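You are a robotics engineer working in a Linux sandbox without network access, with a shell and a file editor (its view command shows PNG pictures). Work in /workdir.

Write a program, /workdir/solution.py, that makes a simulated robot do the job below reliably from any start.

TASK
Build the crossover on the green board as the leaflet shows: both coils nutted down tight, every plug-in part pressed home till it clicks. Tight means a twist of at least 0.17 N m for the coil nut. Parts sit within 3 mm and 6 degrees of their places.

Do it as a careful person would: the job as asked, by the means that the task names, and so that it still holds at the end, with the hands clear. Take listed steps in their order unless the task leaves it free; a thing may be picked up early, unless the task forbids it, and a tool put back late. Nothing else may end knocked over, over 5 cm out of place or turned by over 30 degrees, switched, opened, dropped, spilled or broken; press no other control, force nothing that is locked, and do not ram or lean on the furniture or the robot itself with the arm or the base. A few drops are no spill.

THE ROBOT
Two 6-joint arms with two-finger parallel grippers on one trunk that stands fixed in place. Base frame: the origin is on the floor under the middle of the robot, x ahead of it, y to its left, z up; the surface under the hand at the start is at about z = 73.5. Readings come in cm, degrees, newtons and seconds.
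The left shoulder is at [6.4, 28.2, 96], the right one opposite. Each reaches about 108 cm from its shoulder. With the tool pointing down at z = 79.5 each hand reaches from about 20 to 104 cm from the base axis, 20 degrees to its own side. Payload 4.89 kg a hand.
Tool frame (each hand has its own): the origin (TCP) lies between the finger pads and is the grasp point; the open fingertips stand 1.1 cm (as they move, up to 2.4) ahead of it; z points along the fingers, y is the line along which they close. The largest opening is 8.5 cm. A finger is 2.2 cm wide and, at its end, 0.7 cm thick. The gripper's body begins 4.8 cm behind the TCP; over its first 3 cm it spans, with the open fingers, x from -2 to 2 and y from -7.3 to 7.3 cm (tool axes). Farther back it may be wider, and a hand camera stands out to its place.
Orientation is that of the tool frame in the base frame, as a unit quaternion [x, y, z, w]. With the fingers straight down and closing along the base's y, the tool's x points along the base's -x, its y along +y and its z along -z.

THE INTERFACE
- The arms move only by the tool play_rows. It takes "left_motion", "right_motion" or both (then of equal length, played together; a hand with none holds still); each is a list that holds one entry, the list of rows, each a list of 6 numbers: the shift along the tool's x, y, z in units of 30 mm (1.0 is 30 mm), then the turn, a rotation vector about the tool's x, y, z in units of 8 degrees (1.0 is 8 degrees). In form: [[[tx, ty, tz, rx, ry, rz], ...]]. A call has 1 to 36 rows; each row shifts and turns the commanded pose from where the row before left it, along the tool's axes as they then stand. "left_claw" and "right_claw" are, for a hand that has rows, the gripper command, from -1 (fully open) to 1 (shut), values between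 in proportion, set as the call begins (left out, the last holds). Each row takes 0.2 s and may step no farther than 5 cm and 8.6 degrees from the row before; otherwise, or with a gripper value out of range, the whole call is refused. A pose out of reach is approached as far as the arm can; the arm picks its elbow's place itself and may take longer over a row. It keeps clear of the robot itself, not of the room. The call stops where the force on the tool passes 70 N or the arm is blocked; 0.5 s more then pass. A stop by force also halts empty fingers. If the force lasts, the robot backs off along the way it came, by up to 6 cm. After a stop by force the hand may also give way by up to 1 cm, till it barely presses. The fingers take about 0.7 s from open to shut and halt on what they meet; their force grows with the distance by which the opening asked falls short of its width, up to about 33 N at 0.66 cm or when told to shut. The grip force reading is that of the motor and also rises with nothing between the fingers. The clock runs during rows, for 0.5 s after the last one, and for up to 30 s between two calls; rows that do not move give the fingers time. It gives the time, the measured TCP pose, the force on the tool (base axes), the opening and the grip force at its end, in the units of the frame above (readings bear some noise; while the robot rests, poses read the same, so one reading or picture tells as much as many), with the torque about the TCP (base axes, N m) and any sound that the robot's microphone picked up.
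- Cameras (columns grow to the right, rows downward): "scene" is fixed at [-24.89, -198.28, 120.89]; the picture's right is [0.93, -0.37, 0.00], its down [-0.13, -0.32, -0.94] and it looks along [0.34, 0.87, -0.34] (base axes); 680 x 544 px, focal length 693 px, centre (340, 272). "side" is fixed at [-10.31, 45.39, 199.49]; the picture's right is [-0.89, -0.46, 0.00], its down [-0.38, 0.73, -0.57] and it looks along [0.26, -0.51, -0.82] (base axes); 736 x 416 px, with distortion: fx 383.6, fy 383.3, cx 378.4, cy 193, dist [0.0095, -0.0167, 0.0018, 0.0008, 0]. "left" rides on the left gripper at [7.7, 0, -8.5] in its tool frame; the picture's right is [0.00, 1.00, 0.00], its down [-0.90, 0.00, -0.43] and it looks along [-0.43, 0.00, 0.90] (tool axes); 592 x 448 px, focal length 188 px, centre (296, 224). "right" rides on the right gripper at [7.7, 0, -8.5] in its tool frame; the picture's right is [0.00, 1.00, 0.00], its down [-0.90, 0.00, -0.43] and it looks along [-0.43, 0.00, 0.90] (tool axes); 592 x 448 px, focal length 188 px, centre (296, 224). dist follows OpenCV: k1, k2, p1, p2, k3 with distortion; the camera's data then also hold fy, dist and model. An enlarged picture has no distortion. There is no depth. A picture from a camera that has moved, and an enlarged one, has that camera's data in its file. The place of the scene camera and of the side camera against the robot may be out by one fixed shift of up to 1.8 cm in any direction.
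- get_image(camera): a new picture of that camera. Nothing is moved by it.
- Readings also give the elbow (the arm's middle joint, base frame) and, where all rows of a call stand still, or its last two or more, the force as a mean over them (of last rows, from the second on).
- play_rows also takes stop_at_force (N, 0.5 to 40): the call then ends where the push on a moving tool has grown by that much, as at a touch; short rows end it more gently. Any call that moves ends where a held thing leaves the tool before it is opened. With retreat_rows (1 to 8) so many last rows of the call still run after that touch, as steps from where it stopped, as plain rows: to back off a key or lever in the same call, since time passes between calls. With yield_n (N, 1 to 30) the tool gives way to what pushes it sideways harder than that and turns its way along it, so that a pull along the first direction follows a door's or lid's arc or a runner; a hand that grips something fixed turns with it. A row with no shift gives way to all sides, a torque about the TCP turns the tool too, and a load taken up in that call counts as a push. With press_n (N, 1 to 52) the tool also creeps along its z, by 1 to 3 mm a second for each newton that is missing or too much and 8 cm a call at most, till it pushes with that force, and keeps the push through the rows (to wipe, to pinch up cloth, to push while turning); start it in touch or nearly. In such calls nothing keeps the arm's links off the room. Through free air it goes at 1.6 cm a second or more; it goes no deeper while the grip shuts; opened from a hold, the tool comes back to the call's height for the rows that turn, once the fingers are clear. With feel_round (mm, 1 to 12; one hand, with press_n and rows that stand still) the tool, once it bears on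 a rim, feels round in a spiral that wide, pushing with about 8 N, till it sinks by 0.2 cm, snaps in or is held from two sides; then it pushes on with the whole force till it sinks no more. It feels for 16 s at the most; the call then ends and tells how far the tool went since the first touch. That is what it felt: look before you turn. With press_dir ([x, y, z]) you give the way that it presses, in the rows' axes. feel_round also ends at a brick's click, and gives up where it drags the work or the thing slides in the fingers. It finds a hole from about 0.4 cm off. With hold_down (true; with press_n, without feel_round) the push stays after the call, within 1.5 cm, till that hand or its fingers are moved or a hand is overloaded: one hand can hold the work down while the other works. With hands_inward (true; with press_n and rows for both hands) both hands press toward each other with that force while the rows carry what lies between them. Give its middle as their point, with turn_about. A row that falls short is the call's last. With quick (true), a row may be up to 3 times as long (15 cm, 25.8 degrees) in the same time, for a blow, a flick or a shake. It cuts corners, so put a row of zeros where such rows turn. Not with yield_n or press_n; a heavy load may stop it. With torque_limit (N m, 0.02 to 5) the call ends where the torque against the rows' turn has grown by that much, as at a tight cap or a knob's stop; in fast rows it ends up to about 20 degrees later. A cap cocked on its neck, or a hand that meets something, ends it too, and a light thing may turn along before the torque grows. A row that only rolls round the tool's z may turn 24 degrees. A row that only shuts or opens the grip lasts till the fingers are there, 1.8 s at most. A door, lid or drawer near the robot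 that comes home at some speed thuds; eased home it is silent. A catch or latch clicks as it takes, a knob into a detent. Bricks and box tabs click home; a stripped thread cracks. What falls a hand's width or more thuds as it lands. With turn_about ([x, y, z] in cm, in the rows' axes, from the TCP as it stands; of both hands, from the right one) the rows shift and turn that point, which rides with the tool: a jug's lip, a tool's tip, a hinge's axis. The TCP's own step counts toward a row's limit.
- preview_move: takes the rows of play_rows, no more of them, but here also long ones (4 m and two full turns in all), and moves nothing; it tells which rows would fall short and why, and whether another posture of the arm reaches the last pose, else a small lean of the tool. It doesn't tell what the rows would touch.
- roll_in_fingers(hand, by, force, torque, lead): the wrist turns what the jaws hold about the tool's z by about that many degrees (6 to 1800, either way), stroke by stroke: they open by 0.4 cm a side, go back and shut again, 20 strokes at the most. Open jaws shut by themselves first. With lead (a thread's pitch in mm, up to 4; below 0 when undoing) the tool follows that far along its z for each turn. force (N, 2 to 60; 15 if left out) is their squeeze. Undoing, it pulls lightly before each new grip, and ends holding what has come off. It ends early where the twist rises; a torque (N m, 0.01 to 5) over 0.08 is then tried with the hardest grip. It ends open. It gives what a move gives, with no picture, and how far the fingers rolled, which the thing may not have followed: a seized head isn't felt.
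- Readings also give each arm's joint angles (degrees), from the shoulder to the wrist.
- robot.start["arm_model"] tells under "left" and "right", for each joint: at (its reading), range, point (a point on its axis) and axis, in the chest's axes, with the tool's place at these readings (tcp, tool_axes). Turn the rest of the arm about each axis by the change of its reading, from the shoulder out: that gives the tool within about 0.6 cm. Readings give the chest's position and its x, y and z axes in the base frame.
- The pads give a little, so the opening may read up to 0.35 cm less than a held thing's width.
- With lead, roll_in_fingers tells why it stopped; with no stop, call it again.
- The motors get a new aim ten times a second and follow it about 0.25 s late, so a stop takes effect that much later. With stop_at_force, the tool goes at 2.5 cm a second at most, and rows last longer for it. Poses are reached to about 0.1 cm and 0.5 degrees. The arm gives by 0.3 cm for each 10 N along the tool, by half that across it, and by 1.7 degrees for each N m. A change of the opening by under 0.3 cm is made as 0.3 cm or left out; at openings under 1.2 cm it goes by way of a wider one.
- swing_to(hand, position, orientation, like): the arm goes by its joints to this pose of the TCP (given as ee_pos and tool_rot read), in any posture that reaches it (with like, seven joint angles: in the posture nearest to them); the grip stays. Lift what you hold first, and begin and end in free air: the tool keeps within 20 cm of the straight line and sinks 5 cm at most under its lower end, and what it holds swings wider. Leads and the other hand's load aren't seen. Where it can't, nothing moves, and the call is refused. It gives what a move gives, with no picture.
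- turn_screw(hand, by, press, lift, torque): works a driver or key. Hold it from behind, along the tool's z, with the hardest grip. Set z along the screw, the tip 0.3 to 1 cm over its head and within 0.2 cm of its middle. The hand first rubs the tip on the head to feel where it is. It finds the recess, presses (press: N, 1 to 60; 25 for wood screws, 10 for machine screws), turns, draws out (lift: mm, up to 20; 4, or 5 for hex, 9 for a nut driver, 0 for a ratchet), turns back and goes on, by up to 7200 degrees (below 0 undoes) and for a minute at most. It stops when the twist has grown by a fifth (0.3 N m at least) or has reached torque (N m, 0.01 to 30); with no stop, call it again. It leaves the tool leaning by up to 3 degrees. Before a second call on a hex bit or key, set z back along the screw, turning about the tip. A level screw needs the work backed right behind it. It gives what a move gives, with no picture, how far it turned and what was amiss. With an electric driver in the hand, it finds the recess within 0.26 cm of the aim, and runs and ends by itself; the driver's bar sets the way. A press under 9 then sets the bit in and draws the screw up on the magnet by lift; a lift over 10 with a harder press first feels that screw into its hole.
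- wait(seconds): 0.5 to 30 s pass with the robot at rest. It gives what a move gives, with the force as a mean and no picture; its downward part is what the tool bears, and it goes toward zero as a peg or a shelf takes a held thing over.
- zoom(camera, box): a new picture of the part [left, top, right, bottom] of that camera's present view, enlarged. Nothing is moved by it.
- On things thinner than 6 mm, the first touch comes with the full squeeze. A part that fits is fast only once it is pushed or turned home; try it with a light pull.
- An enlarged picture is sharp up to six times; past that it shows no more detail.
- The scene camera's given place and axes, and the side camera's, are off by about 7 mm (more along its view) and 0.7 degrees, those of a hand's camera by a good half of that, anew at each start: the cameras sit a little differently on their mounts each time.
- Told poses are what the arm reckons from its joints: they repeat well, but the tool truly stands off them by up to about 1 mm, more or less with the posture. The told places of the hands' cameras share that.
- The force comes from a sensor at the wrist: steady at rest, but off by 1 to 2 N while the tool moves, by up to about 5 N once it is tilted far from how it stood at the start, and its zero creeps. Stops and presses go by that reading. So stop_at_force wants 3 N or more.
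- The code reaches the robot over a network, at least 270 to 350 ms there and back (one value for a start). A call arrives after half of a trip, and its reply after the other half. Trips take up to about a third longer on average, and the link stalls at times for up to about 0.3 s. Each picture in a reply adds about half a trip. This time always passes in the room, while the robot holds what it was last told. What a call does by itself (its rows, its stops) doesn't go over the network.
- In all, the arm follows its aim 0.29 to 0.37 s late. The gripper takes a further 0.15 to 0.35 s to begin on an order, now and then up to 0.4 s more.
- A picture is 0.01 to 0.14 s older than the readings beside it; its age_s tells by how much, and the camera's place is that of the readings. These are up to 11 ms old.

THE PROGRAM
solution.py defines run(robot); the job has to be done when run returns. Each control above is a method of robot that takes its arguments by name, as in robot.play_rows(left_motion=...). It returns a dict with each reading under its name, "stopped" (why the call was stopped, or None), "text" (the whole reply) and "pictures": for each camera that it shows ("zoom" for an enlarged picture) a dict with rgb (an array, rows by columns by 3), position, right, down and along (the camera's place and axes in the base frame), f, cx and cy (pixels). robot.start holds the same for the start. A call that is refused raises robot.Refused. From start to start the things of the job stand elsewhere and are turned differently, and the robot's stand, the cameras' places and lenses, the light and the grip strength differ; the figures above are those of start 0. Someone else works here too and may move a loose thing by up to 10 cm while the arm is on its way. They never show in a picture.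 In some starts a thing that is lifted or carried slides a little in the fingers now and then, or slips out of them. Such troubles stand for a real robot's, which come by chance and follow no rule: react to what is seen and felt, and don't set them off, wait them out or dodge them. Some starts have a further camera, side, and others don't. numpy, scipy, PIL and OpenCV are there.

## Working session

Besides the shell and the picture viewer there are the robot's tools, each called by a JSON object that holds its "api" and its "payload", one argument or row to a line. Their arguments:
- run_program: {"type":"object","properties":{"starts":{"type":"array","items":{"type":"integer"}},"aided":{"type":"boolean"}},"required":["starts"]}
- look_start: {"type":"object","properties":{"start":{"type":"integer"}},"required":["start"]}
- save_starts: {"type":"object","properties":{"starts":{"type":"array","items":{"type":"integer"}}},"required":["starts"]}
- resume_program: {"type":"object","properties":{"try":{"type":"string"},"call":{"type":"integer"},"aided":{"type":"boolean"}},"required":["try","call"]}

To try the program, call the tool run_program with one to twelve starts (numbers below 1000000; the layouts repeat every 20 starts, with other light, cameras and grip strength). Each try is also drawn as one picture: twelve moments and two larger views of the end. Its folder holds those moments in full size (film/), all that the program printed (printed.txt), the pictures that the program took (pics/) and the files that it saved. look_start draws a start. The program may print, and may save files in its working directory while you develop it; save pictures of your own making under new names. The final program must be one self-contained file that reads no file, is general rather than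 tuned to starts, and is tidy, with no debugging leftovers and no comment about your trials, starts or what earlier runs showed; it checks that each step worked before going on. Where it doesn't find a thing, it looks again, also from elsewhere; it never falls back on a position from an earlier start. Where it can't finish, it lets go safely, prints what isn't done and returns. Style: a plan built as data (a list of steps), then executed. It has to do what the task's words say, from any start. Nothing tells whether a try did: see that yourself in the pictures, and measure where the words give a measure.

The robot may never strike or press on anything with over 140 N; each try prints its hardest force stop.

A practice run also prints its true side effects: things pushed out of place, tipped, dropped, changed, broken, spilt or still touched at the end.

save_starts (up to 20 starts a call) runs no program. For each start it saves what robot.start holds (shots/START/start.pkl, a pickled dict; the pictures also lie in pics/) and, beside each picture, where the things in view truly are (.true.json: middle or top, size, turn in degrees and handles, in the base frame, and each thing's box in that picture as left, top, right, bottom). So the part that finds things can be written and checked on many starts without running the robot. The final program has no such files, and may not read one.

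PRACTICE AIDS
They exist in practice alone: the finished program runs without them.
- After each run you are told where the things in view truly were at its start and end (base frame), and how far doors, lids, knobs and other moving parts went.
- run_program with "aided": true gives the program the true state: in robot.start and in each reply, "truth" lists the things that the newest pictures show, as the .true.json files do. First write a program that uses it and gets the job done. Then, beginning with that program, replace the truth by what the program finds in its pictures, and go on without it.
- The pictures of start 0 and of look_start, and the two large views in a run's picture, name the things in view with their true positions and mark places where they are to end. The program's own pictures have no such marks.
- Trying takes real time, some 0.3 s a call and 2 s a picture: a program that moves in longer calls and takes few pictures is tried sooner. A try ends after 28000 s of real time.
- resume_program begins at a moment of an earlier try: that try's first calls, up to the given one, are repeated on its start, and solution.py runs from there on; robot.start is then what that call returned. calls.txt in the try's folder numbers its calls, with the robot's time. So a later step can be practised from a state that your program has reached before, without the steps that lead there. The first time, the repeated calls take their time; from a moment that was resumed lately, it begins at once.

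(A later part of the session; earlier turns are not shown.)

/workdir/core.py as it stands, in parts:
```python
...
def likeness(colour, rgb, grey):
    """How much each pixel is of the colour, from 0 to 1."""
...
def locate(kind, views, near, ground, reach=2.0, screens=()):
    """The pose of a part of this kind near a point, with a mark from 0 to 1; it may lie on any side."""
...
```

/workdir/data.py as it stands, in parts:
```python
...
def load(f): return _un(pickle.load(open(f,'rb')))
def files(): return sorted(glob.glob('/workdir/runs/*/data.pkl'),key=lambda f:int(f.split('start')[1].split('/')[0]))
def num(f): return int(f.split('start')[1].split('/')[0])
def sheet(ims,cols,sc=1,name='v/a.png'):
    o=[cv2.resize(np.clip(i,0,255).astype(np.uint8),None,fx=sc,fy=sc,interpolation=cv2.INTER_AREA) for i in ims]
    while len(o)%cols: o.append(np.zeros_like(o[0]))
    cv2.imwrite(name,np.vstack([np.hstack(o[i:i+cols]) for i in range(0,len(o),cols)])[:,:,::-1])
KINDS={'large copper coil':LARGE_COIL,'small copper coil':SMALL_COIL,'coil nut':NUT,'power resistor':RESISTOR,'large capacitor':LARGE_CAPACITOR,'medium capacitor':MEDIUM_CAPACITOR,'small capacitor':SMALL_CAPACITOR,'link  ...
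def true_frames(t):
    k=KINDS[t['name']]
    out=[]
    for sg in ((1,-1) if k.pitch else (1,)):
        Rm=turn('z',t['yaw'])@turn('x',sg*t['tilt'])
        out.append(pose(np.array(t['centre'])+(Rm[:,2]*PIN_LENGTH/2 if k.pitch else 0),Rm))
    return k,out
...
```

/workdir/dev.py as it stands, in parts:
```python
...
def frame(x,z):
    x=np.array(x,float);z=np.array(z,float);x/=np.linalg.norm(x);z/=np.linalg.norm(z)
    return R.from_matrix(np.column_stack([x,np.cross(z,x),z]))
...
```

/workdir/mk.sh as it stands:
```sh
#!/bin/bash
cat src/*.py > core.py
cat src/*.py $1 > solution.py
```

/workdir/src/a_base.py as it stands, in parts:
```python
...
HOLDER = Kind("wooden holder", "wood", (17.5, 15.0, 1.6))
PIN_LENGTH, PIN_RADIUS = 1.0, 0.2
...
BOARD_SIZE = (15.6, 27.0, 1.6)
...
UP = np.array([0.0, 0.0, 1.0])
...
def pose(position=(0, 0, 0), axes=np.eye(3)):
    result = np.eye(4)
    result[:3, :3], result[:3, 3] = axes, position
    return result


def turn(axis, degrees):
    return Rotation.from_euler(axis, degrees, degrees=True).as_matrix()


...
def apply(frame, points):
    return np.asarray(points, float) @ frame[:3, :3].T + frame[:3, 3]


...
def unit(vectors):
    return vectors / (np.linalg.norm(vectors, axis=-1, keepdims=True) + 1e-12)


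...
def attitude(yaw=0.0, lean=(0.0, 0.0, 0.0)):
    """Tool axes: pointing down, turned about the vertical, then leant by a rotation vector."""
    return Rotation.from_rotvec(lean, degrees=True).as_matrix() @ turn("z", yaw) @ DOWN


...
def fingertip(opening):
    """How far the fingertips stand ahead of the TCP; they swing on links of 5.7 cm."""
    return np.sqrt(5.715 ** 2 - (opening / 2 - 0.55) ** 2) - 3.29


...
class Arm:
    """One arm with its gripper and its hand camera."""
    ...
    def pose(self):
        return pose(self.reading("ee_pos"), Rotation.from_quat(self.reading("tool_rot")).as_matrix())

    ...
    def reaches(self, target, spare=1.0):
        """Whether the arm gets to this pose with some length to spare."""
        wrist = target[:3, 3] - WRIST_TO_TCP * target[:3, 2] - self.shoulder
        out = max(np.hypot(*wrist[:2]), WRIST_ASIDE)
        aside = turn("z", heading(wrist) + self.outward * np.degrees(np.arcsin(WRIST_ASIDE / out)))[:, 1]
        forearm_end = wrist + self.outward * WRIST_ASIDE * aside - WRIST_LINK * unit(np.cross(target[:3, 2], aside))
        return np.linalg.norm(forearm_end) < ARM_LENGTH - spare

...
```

View /workdir/v/a.png

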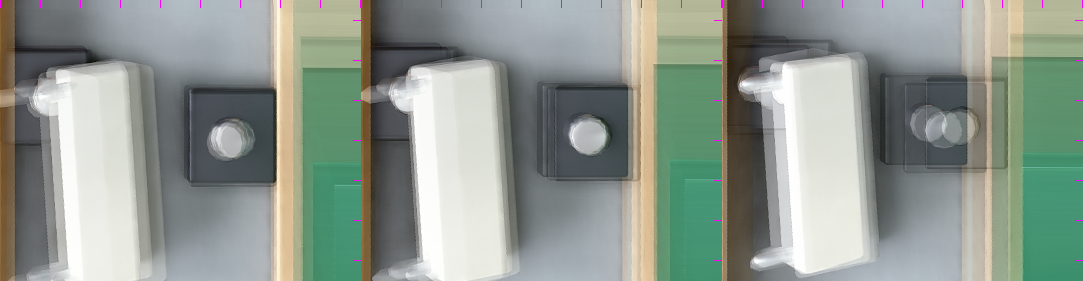

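```bash
cd /workdir; cat > g3.py <<'EOF'
from data import *
ims=[]
for f in files():
    if num(f) in (13,16):
        d=load(f); v=d['survey'][3][1]
        ims+=[v.rgb,np.repeat(255*likeness('white' if num(f)==13 else 'orange',v.rgb,v.grey)[...,None],3,2)]; print(v.grey)
sheet(ims,4,.56)
EOF
python3 g3.py
```

```text
[187. 179. 169.]
[154. 168. 176.]
```

View /workdir/v/a.png

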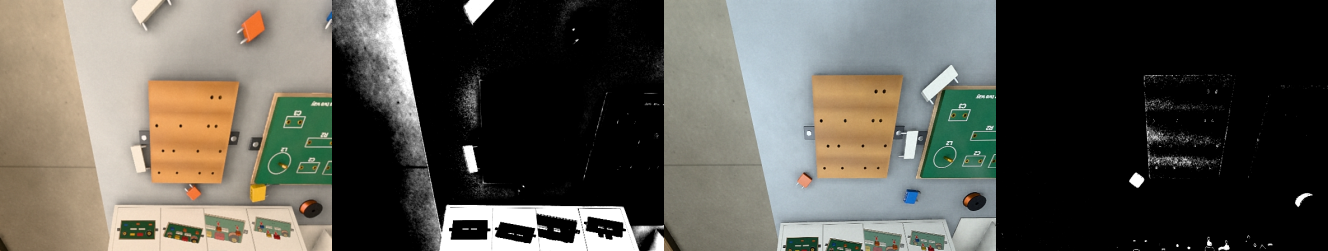

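```bash
cd /workdir
cat > src/e_grasp.py <<'EOF'


# ---------------------------------------------------------------- choosing a grasp

FINGER_WIDTH, FINGER_THICKNESS = 2.2, 0.7


@dataclass
class Grasp:
    tool: np.ndarray    # the tool's pose
    width: float        # of the part between the pads
    opening: float      # of the fingers on their way down


def block(frame, middle, size):
    """A box, as (pose, half sizes)."""
    return frame @ pose(middle), np.array(size, float) / 2


def part_blocks(kind, frame):
    if kind.bore:
        across = [0.93 * kind.size[0], 0.39 * kind.size[0], kind.size[2]]
        return [block(frame @ pose(axes=turn("z", angle)), (0, 0, 0), across) for angle in (0, 45, 90, 135)]
    pin = (2 * PIN_RADIUS, 2 * PIN_RADIUS, PIN_LENGTH)
    return [block(frame, (0, 0, 0), kind.size)] + [
        block(frame, (end * kind.pitch / 2, 0, -(kind.size[2] + PIN_LENGTH) / 2), pin) for end in (-1, 1)]


def slab_blocks(top, size, skirt):
    """A slab with its skirt and the two tabs by which it is bolted to the table."""
    foot = top @ pose(-size[2] * UP)
    blocks = [block(foot, (0, 0, size[2] / 2), size),
              block(foot, (0, 0, 0.25), (size[0] + 2 * skirt, size[1] + 2 * skirt, 0.5))]
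    for side in (-1, 1):
        tab = side * (size[1] / 2 + skirt + 1.1)
        blocks += [block(foot, (0, tab, 0.15), (2.4, 2.2, 0.3)), block(foot, (0, tab, 0.35), (1.0, 1.0, 0.7))]
    return blocks


def finger_blocks(tool, opening):
    tip = fingertip(opening)
    return [block(tool, (0, side * (opening / 2 + 0.75), tip - 3), (FINGER_WIDTH + 0.2, 1.4, 6.2)) for side in (-1, 1)]


def hand_points(width, opening):
    """Points of the room that the gripper takes while it shuts on that width, in the tool's frame."""
    tip, inner, outer = fingertip(width), width / 2 + 0.05, opening / 2 + FINGER_THICKNESS
    grids = [(np.linspace(-1.1, 1.1, 7), np.linspace(inner, outer, 4), tip - np.array([0, 0.4, 0.8, 1.5, 2.5])),
             (np.linspace(-0.8, 0.8, 5), [outer + 0.7], tip - np.array([1.0, 1.7, 2.5, 3.3])),
             (np.linspace(-1.9, 1.9, 5), np.linspace(inner, outer + 2.5, 4), tip - np.array([4.5, 6.0, 7.5])),
             ([-4.0, 4.0], [0.0, 2.0], [-9.0, -12.0, -15.0]), ([7.0, 9.5], [0.0, 1.5], [-7.0, -10.0])]
    points = np.concatenate([np.array(list(product(*grid))) for grid in grids])
    return np.concatenate([points, points * [1, -1, 1]])


def room(points, blocks):
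    """The least distance from the points to the boxes; below 0 where one lies inside."""
    frames, halves = (np.array(values) for values in zip(*blocks))
    out = abs((points[None] - frames[:, None, :3, 3]) @ frames[:, :3, :3]) - halves[:, None]
    return float(np.min(np.linalg.norm(np.maximum(out, 0), axis=2) + np.minimum(out.max(2), 0)))


def tool_axes(closing, pointing):
    """Axes with these y and z, turned so that the camera is on the robot's side of the hand."""
    closing = closing * (1 if np.cross(closing, pointing)[0] <= 0 else -1)
    return np.column_stack([np.cross(closing, pointing), closing, pointing])


def corners(kind, frame):
    """The outermost points of a part."""
    return np.concatenate([apply(box, np.array(list(product((-1, 1), repeat=3))) * half)
                           for box, half in part_blocks(kind, frame)])


def best_grasp(arm, kind, frame, options, blocks, table):
    """The roomiest grasp among (axes, middle between the pads, width, merit), or None."""
    near = [box for box in blocks if room(frame[None, :3, 3], [box]) < 12] + [block(pose(), (0, 0, table - 50), (500, 500, 100))]
    best, best_mark = None, -np.inf
    for axes, middle, width, merit in options:
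        body = np.array(list(product((-0.5, 0.5), repeat=3))) * kind.size @ frame[:3, :3].T @ axes[:, 2]
        deepest = min(np.ptp(body) - (0.2 if np.ptp(body) < 2.5 else 0.5), 2.4)
        for depth, margin in product(np.arange(deepest, 0.54, -0.15), (0.6, 0.4, 0.25)):
            tool = pose(middle + (body.min() + depth - fingertip(width)) * axes[:, 2], axes)
            mark = merit + 0.6 * min(depth, 1.2) + 0.1 * depth + 0.7 * margin
            if mark + 0.8 <= best_mark or not arm.reaches(tool, 0.3):
                continue
            points = apply(tool, hand_points(width, width + 2 * margin))
            clear = room(points, near[:-1]) if near[:-1] else 1.0
            mark += 2.0 * min(clear, 0.4)
            if clear > 0.12 and room(points, near[-1:]) > 0.17 and mark > best_mark:
                best, best_mark = Grasp(tool, width, width + 2 * margin), mark
    return best


def round_grasps(kind, frame):
    """From above, across an upright coil or nut."""
    if abs(frame[2, 2]) < 0.9:
        return []
    pointing = -frame[:3, 2] * np.sign(frame[2, 2])
    return [(tool_axes(unit(np.cross(pointing, attitude(yaw)[:, 0])), pointing), frame[:3, 3], kind.size[0], -abs(yaw) / 900)
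            for yaw in sorted(range(-90, 91, 15), key=abs)]


def end_grasps(kind, frame):
    """By the ends of a plug-in part that lies on its side, leaving its top free for the other hand."""
    if abs(frame[2, 1]) < 0.82:
        return []
    axes = tool_axes(frame[:3, 0], -frame[:3, 1] * np.sign(frame[2, 1]))
    covers = (1.4, 1.1, 1.8, 0.8, 2.2) if has_room_between(kind) else (1.0, 0.8, 1.15)
    return [(axes, apply(frame, (cover - FINGER_WIDTH / 2 - kind.size[2] / 2) * UP), kind.size[0], -0.3 * abs(cover - covers[0]))
            for cover in covers]


def has_room_between(kind):
    """Whether a finger fits between the two that hold the part by its ends."""
    return kind.size[0] > FINGER_WIDTH + 1.2


def any_grasps(kind, frame):
    """Across any two level sides of the body, just to move the part."""
    options = []
    for axis in range(3 if kind.pitch > FINGER_WIDTH + 1.0 else 2):
        closing = frame[:3, axis]
        if abs(closing[2]) < 0.45:
            steepest = max((frame[:3, other] for other in range(3) if other != axis), key=lambda way: abs(way[2]))
            for pointing, merit in ((-steepest * np.sign(steepest[2]), 0.1), (unit(closing[2] * closing - UP), 0.0)):
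                axes = tool_axes(closing, pointing)
                options += [(axes, frame[:3, 3] + shift * axes[:, 0], kind.size[axis], merit - 0.2 * axis - 0.3 * abs(shift))
                            for shift in ((0,) if axis == 2 or kind.bore else (0, -0.5, 0.5, -1, 1))]
    return options
EOF
./mk.sh /dev/null; cat > t6.py <<'EOF'
from data import *
import json,types,time
fits=pickle.load(open('fits.pkl','rb'))
fit_by={}
for f in files():
    for i,c in enumerate(load(f)['close']): fit_by[(num(f),tuple(c[0]['centre']))]=fits[(num(f),i)]
BC={0:(62.5,7),1:(52.5,-3),2:(52.5,2),3:(62.5,2),4:(67.5,7),5:(67.5,-3),6:(52.5,-8),7:(67.5,12),8:(72.5,2),9:(57.5,7),10:(67.5,2),11:(72.5,12),12:(72.5,2),13:(62.5,2),14:(72.5,12),15:(67.5,-3),16:(67.5,-3),17:(67.5,2),18:(72.5,7),19:(62.5,-8)}
t0=time.time()
for s in range(20):
    st=pickle.load(open(f'shots/{s}/start.pkl','rb')); rb=types.SimpleNamespace(start=st); A={h:Arm(rb,h) for h in('left','right')}
    al=json.load(open(f'shots/{s}/pics/000_right.true.json'))['things']; th=[t for t in al if t['name'] in KINDS]
    B=pose([*BC[s],75.1]); fixed=slab_blocks(B,BOARD_SIZE,.6)+slab_blocks(B@pose([-1,-28.5,0]),HOLDER.size,0)
    fr=[]
    for t in th:
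        k,Fs=true_frames(t); F=fit_by.get((s,tuple(t['centre'])),Fs[0]); fr.append((k,F))
    for i,(k,F) in enumerate(fr):
        bl=fixed+[b for j,(k2,F2) in enumerate(fr) if j!=i for b in part_blocks(k2,F2)]
        arm=A['left' if k.bore else 'right']
        g=best_grasp(arm,k,F,(round_grasps if k.bore else end_grasps)(k,F),bl,73.5)
        if g is None:
            g2=best_grasp(arm,k,F,any_grasps(k,F),bl,73.5)
            print(s,k.name,(F[:2,3]-BC[s]).round(1),th[i]['yaw'],th[i]['tilt'],'NO DIRECT; relay:',g2 and (g2.width,round(g2.opening-g2.width,2)))
        else:
            cl=room(apply(g.tool,hand_points(g.width,g.opening)),bl); dep=k.size[1 if k.pitch else 2]/2+(g.tool[:3,3]+fingertip(g.width)*g.tool[:3,2]-F[:3,3])@g.tool[:3,2]
            if cl<.3 or g.opening-g.width<.7 or dep<.85: print(s,k.name,(F[:2,3]-BC[s]).round(1),'tight clear',round(cl,2),'margin',round((g.opening-g.width)/2,2),'depth',round(dep,2))
        for l in al:
            if l['name']=='leaflet':
                L=pose(l['centre'],turn('z',l['yaw']+90)); q=apply(np.linalg.inv(L),corners(k,F))
                if abs(q[:,1]).min()<21 and -9.65-q[:,0].max()<2.5: print('    ',s,k.name,'leaflet gap',round(-9.65-q[:,0].max(),1))
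print(time.time()-t0)
EOF
python3 t6.py
```

```text
     0 large capacitor leaflet gap 2.3
1 resistor [  0.8 -18.6] tight clear 0.45 margin 0.6 depth 0.8
2 resistor [-13.2 -37.2] tight clear 0.4 margin 0.25 depth 1.1
2 link plug [ 9.8 -4.7] 170.0 90 NO DIRECT; relay: None
3 medium capacitor [ -2.2 -18. ] -164.0 162 NO DIRECT; relay: (3.6, 1.2)
3 link plug [ 10.7 -11.7] -5.0 90 NO DIRECT; relay: None
3 link plug [-11.3 -21.5] tight clear 0.13 margin 0.25 depth 0.95
4 small capacitor [  3.5 -18.5] 48.0 180 NO DIRECT; relay: (1.5, 1.2)
4 link plug [10.8 -4.6] 96.0 90 NO DIRECT; relay: (2.4, 1.2)
     6 resistor leaflet gap 2.4
7 link plug [ -7.  -18.1] 132.0 90 NO DIRECT; relay: (2.4, 1.2)
7 link plug [  2.1 -15.8] tight clear 0.21 margin 0.25 depth 0.8
8 link plug [10.5 -5.9] 106.0 90 NO DIRECT; relay: (2.4, 1.2)
8 link plug [ -0.9 -18.7] tight clear 0.13 margin 0.25 depth 0.8
10 medium capacitor [-13.4 -29.3] tight clear 0.35 margin 0.25 depth 0.85
11 resistor [  7.6 -17.2] 117.0 90 NO DIRECT; relay: (2.0, 1.2)
     12 resistor leaflet gap 1.6
12 link plug [ -3.1 -41.2] tight clear 0.41 margin 0.25 depth 0.95
13 medium capacitor [ 10.1 -12.3] 15.0 92 NO DIRECT; relay: (3.6, 1.2)
     13 medium capacitor leaflet gap 1.5
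13 resistor [  3.  -38.5] tight clear 0.31 margin 0.6 depth 0.65
13 link plug [ 10.4 -26.6] 135.0 90 NO DIRECT; relay: (2.4, 1.2)
     13 link plug leaflet gap 1.6
15 small capacitor [  1.1 -17.9] -12.0 82 NO DIRECT; relay: (3.0, 1.2)
15 resistor [-10.2  -0.3] tight clear 0.45 margin 0.6 depth 0.65
15 link plug [ -5.9 -17.1] -33.0 90 NO DIRECT; relay: (2.4, 1.2)
16 large capacitor [-10.7  -1.6] tight clear 0.48 margin 0.6 depth 0.7
18 small capacitor [-9.6 -7.2] 5.0 89 NO DIRECT; relay: None
18 resistor [-10.6   0.4] -172.0 91 NO DIRECT; relay: (2.0, 1.2)
18 resistor [-13.9 -30.7] tight clear 0.13 margin 0.25 depth 0.95
18 link plug [10.2 -5.5] 79.0 90 NO DIRECT; relay: (2.4, 1.2)
18 link plug [ 10.3 -21.4] 161.0 90 NO DIRECT; relay: (2.4, 1.2)
19 resistor [ -6.7 -16.9] 123.0 90 NO DIRECT; relay: (2.0, 1.2)
6.423436641693115
```

```bash
cd /workdir && cat mk.sh && cat src/a_base.py
```

```text
#!/bin/bash
cat src/*.py > core.py
cat src/*.py $1 > solution.py
"""Build the crossover on the green board, in the order of the leaflet.

The left hand sets the coils and nuts and plugs the parts in.  The right hand picks each plug-in
part off the table by its ends and hands it over, so that its pins point along the left tool.
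Lengths are in cm and angles in degrees; a pose is a 4 x 4 matrix in the base frame.
"""
from dataclasses import dataclass
from functools import cached_property
from itertools import product

import cv2
import numpy as np
from scipy import ndimage
from scipy.optimize import least_squares
from scipy.spatial.transform import Rotation


# ---------------------------------------------------------------- the kit

@dataclass(frozen=True)
class Kind:
    """A kind of part.  Its frame lies in the middle of its body; any pins point along -z."""
    name: str
    colour: str
    size: tuple          # of the body, along x, y and z
    pitch: float = 0.0   # from pin to pin, along x
    bore: float = 0.0    # round parts have a hole of this width along z


LARGE_COIL = Kind("large coil", "black", (5.4, 5.4, 2.8), bore=0.68)
SMALL_COIL = Kind("small coil", "black", (4.0, 4.0, 2.0), bore=0.68)
NUT = Kind("coil nut", "yellow", (2.46, 2.46, 1.3), bore=0.64)
RESISTOR = Kind("resistor", "white", (5.2, 1.3, 2.0), pitch=4.4)
LARGE_CAPACITOR = Kind("large capacitor", "red", (4.6, 2.4, 3.2), pitch=3.75)
MEDIUM_CAPACITOR = Kind("medium capacitor", "yellow", (3.6, 1.8, 2.7), pitch=2.75)
SMALL_CAPACITOR = Kind("small capacitor", "blue", (3.0, 1.5, 2.3), pitch=2.1)
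LINK = Kind("link plug", "orange", (2.4, 1.3, 2.4), pitch=1.4)
HOLDER = Kind("wooden holder", "wood", (17.5, 15.0, 1.6))
PIN_LENGTH, PIN_RADIUS = 1.0, 0.2

# The board's frame lies in the middle of its top, with y along its long side.
BOARD_SIZE = (15.6, 27.0, 1.6)
PLACES = {
    "L1": (LARGE_COIL, (3.2, 9.3)), "L2": (SMALL_COIL, (3.4, -10.0)),
    "R1": (RESISTOR, (-0.6, 3.4)), "R2": (RESISTOR, (-0.6, -3.4)),
    "C1": (LARGE_CAPACITOR, (4.2, 2.2)), "C2": (MEDIUM_CAPACITOR, (4.2, -3.8)),
    "C3": (SMALL_CAPACITOR, (-4.0, -9.8)),
    "J1": (LINK, (-4.6, 10.0)), "J2": (LINK, (-5.0, 0.0)),
}
SOCKETS = np.array([(x, y + side * kind.pitch / 2, 0.0) for kind, (x, y) in PLACES.values()
                    if kind.pitch for side in (-1, 1)])
SOCKET_RADIUS = 0.37

# ---------------------------------------------------------------- the robot

TABLE_Z = 73.5
MAX_OPENING = 8.5
CAMERA_PLACE = np.array([7.68, 0.0, -8.43])
CAMERA_AXES = np.array([[0.0, -0.9026, -0.4305], [1.0, 0.0, 0.0], [0.0, -0.4305, 0.9026]])
ARM_LENGTH, WRIST_ASIDE, WRIST_LINK, WRIST_TO_TCP = 81.7, 13.4, 10.0, 24.2
DOWN = np.diag([-1.0, 1.0, -1.0])
UP = np.array([0.0, 0.0, 1.0])
STILL = [0.0] * 6


class Failed(Exception):
    """A try at a step did not work."""


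# ---------------------------------------------------------------- geometry

def pose(position=(0, 0, 0), axes=np.eye(3)):
    result = np.eye(4)
    result[:3, :3], result[:3, 3] = axes, position
    return result


def turn(axis, degrees):
    return Rotation.from_euler(axis, degrees, degrees=True).as_matrix()


def nudged(frame, step):
    """The frame after a shift and a rotation vector (radians), both in its own axes."""
    return frame @ pose(step[:3], Rotation.from_rotvec(step[3:]).as_matrix())


def difference(a, b):
    """The step that nudges frame a to frame b."""
    relative = np.linalg.inv(a) @ b
    return np.r_[relative[:3, 3], Rotation.from_matrix(relative[:3, :3]).as_rotvec()]


def apply(frame, points):
    return np.asarray(points, float) @ frame[:3, :3].T + frame[:3, 3]


def lifted(frame, height):
    return pose(frame[:3, 3] + height * UP, frame[:3, :3])


def unit(vectors):
    return vectors / (np.linalg.norm(vectors, axis=-1, keepdims=True) + 1e-12)


def heading(vector):
    return float(np.degrees(np.arctan2(vector[1], vector[0])))


def attitude(yaw=0.0, lean=(0.0, 0.0, 0.0)):
    """Tool axes: pointing down, turned about the vertical, then leant by a rotation vector."""
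    return Rotation.from_rotvec(lean, degrees=True).as_matrix() @ turn("z", yaw) @ DOWN


def yaw_and_lean(axes):
    """The arguments of attitude() that give these axes."""
    across = np.cross(-UP, axes[:, 2])
    lean = unit(across) * np.degrees(np.arctan2(np.linalg.norm(across), -axes[2, 2]))
    upright = Rotation.from_rotvec(-lean, degrees=True).as_matrix() @ axes
    return heading(-upright[:, 0]), lean


def fingertip(opening):
    """How far the fingertips stand ahead of the TCP; they swing on links of 5.7 cm."""
    return np.sqrt(5.715 ** 2 - (opening / 2 - 0.55) ** 2) - 3.29


# ---------------------------------------------------------------- pictures

class View:
    """A picture, with the pose of its camera (x right, y down, z along its view)."""

    def __init__(self, picture, camera):
        self.rgb = np.asarray(picture["rgb"], np.float32)
        self.camera = camera
        self.focal = picture["f"]
        self.centre = np.array([picture["cx"], picture["cy"]]) - 0.5

    @property
    def eye(self):
        return self.camera[:3, 3]

    @cached_property
    def grey(self):
        """The colour of the bare table: the usual one among the light, greyish, cooler pixels."""
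        pixels = self.rgb.reshape(-1, 3)[::5]
        top = pixels.max(1)
        pixels = pixels[(top - pixels.min(1) < 0.3 * top) & (top > 70) & (top < 250)]
        if len(pixels) < 50:
            return np.full(3, 200.0)
        coolness = pixels[:, 2] / pixels[:, 0]
        return np.median(pixels[coolness >= np.median(coolness)], axis=0)

    def project(self, points, camera=None):
        local = apply(np.linalg.inv(self.camera if camera is None else camera), points)
        return self.centre + self.focal * local[..., :2] / np.maximum(local[..., 2:], 1e-3)

    def on_level(self, pixels, z):
        """Where the rays through these pixels meet the level z."""
        flat = (np.asarray(pixels, float) - self.centre) / self.focal
        rays = np.concatenate([flat, np.ones_like(flat[..., :1])], -1) @ self.camera[:3, :3].T
        return self.eye + rays * (z - self.eye[2]) / np.minimum(rays[..., 2:], -1e-3)

    def holds(self, pixels, margin=1):
        return np.all((pixels >= margin) & (pixels < np.array(self.rgb.shape[1::-1]) - margin), -1)

    def sample(self, pixels, image=None):
        image = self.rgb if image is None else image
        grid = np.asarray(pixels, np.float32).reshape(len(pixels), -1, 2)
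        values = cv2.remap(image, grid, None, cv2.INTER_LINEAR, borderMode=cv2.BORDER_REPLICATE)
        return values.reshape(pixels.shape[:-1] + image.shape[2:])

    def from_above(self, frame, half, cell):
        """The frame's xy plane as a picture (rows along x), its points, and which were seen."""
        x, y = np.meshgrid(*(np.arange(-h, h + cell / 2, cell) for h in half), indexing="ij")
        points = apply(frame, np.stack([x, y, np.zeros_like(x)], -1))
        pixels = self.project(points)
        return self.sample(pixels), points, self.holds(pixels)


# ---------------------------------------------------------------- an arm

class Arm:
    """One arm with its gripper and its hand camera."""

    def __init__(self, robot, side):
        self.robot, self.side = robot, side
        self.outward = 1.0 if side == "left" else -1.0
        self.reply = robot.start
        self.lens = robot.start["pictures"][side]
        self.shoulder = np.add(robot.start["chest position"], robot.start["arm_model"][side]["point"][0])
        self.mount_error = np.zeros(6)
        told = self.told_camera(self.lens)
        self.told_shift = told[:3, 3] - self.pose[:3, 3] - told[:3, :3] @ CAMERA_AXES.T @ CAMERA_PLACE

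    def reading(self, name):
        return np.array(self.reply[f"{self.side}_{name}"], float)

    @property
    def pose(self):
        return pose(self.reading("ee_pos"), Rotation.from_quat(self.reading("tool_rot")).as_matrix())

    @property
    def opening(self):
        return float(self.reading("gripper_width"))

    def reaches(self, target, spare=1.0):
        """Whether the arm gets to this pose with some length to spare."""
        wrist = target[:3, 3] - WRIST_TO_TCP * target[:3, 2] - self.shoulder
        out = max(np.hypot(*wrist[:2]), WRIST_ASIDE)
        aside = turn("z", heading(wrist) + self.outward * np.degrees(np.arcsin(WRIST_ASIDE / out)))[:, 1]
        forearm_end = wrist + self.outward * WRIST_ASIDE * aside - WRIST_LINK * unit(np.cross(target[:3, 2], aside))
        return np.linalg.norm(forearm_end) < ARM_LENGTH - spare

    def play(self, rows, opening=None, **options):
        if opening is not None:
            options[f"{self.side}_claw"] = float(np.clip(1 - 2 * opening / MAX_OPENING, -1, 1))
        options[f"{self.side}_motion"] = [[[float(value) for value in row] for row in rows]]
        self.reply = self.robot.play_rows(**options)
        return self.reply

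    def rows_to(self, target, stride):
        """Rows along a straight line; the wrist turns by way of its middle position."""
        start = self.pose
        (yaw0, lean0), (yaw1, lean1) = yaw_and_lean(start[:3, :3]), yaw_and_lean(target[:3, :3])
        way = target[:3, 3] - start[:3, 3]
        angle = abs(yaw1 - yaw0) + np.linalg.norm(lean1 - lean0)
        count = int(np.ceil(max(np.linalg.norm(way) / stride, angle / 8.0, 1)))
        path = [pose(start[:3, 3] + t * way,
                     attitude(yaw0 + t * (yaw1 - yaw0), lean0 + t * (lean1 - lean0)))
                for t in np.linspace(0, 1, count + 1)]
        steps = [difference(a, b) for a, b in zip(path, path[1:])]
        return [np.r_[step[:3] / 3.0, np.degrees(step[3:]) / 8.0] for step in steps]

    def move(self, target, stride=4.0, opening=None, guard=None):
        """Go to the pose.  With a guard (N) a touch ends the move; returns whether it arrived."""
        rows = self.rows_to(target, stride) + [STILL]
        options = {} if guard is None else {"stop_at_force": guard}
        for first in range(0, len(rows), 36):
            if self.play(rows[first:first + 36], opening, **options)["stopped"]:
                return False
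        return True

    def go(self, target, stride=4.0, opening=None, within=1.0):
        """Go through free air, and correct till the tool is that near to the pose."""
        for _ in range(4):
            if not self.move(target, stride, opening):
                raise Failed(f"the {self.side} arm was stopped: {self.reply['stopped']}")
            miss = difference(self.pose, target)
            if np.linalg.norm(miss[:3]) < within and np.linalg.norm(miss[3:]) < 0.08 * within:
                return
        if np.linalg.norm(miss[:3]) > within + 0.3:
            raise Failed(f"the {self.side} arm does not reach {target[:3, 3].round(1)}")

    def grip(self, opening):
        self.play([STILL], opening)

    @staticmethod
    def told_camera(picture):
        axes = np.column_stack([picture["right"], picture["down"], picture["along"]])
        return pose(picture["position"], Rotation.from_matrix(axes).as_matrix())

    def camera_of(self, picture):
        camera = self.told_camera(picture)
        camera[:3, 3] -= self.told_shift
        return nudged(camera, self.mount_error)

    def look(self, point, span):
        """An enlarged picture that is about span wide at the point."""
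        camera = nudged(self.pose @ pose(CAMERA_PLACE, CAMERA_AXES), self.mount_error)
        whole = View(self.lens, camera)
        full = np.array(whole.rgb.shape[1::-1], float)
        depth = max((np.asarray(point) - whole.eye) @ camera[:3, 2], 1.0)
        size = full * np.clip(span * whole.focal / depth / full[0], 1 / 6, 0.98)
        corner = np.clip(whole.project(point) - size / 2, 0, full - size)
        box = [float(value) for value in np.r_[corner, corner + size]]
        picture = self.robot.zoom(camera=self.side, box=box)["pictures"]["zoom"]
        return View(picture, self.camera_of(picture))

    def look_from(self, eye, point, span, yaw=0.0, pitch=0.0):
        """Take the camera to the eye, or as near to it as the arm gets, and look at the point."""
        inward = unit((self.shoulder - eye) * [1, 1, 0])
        for step in range(40):
            axes = turn("z", yaw) @ turn("y", pitch - min(2 * step, 25)) @ DOWN
            target = pose(eye + 0.7 * step * inward - axes @ CAMERA_PLACE, axes)
            if self.reaches(target, 2.0):
                break
        self.go(target)
        return self.look(point, span)
```

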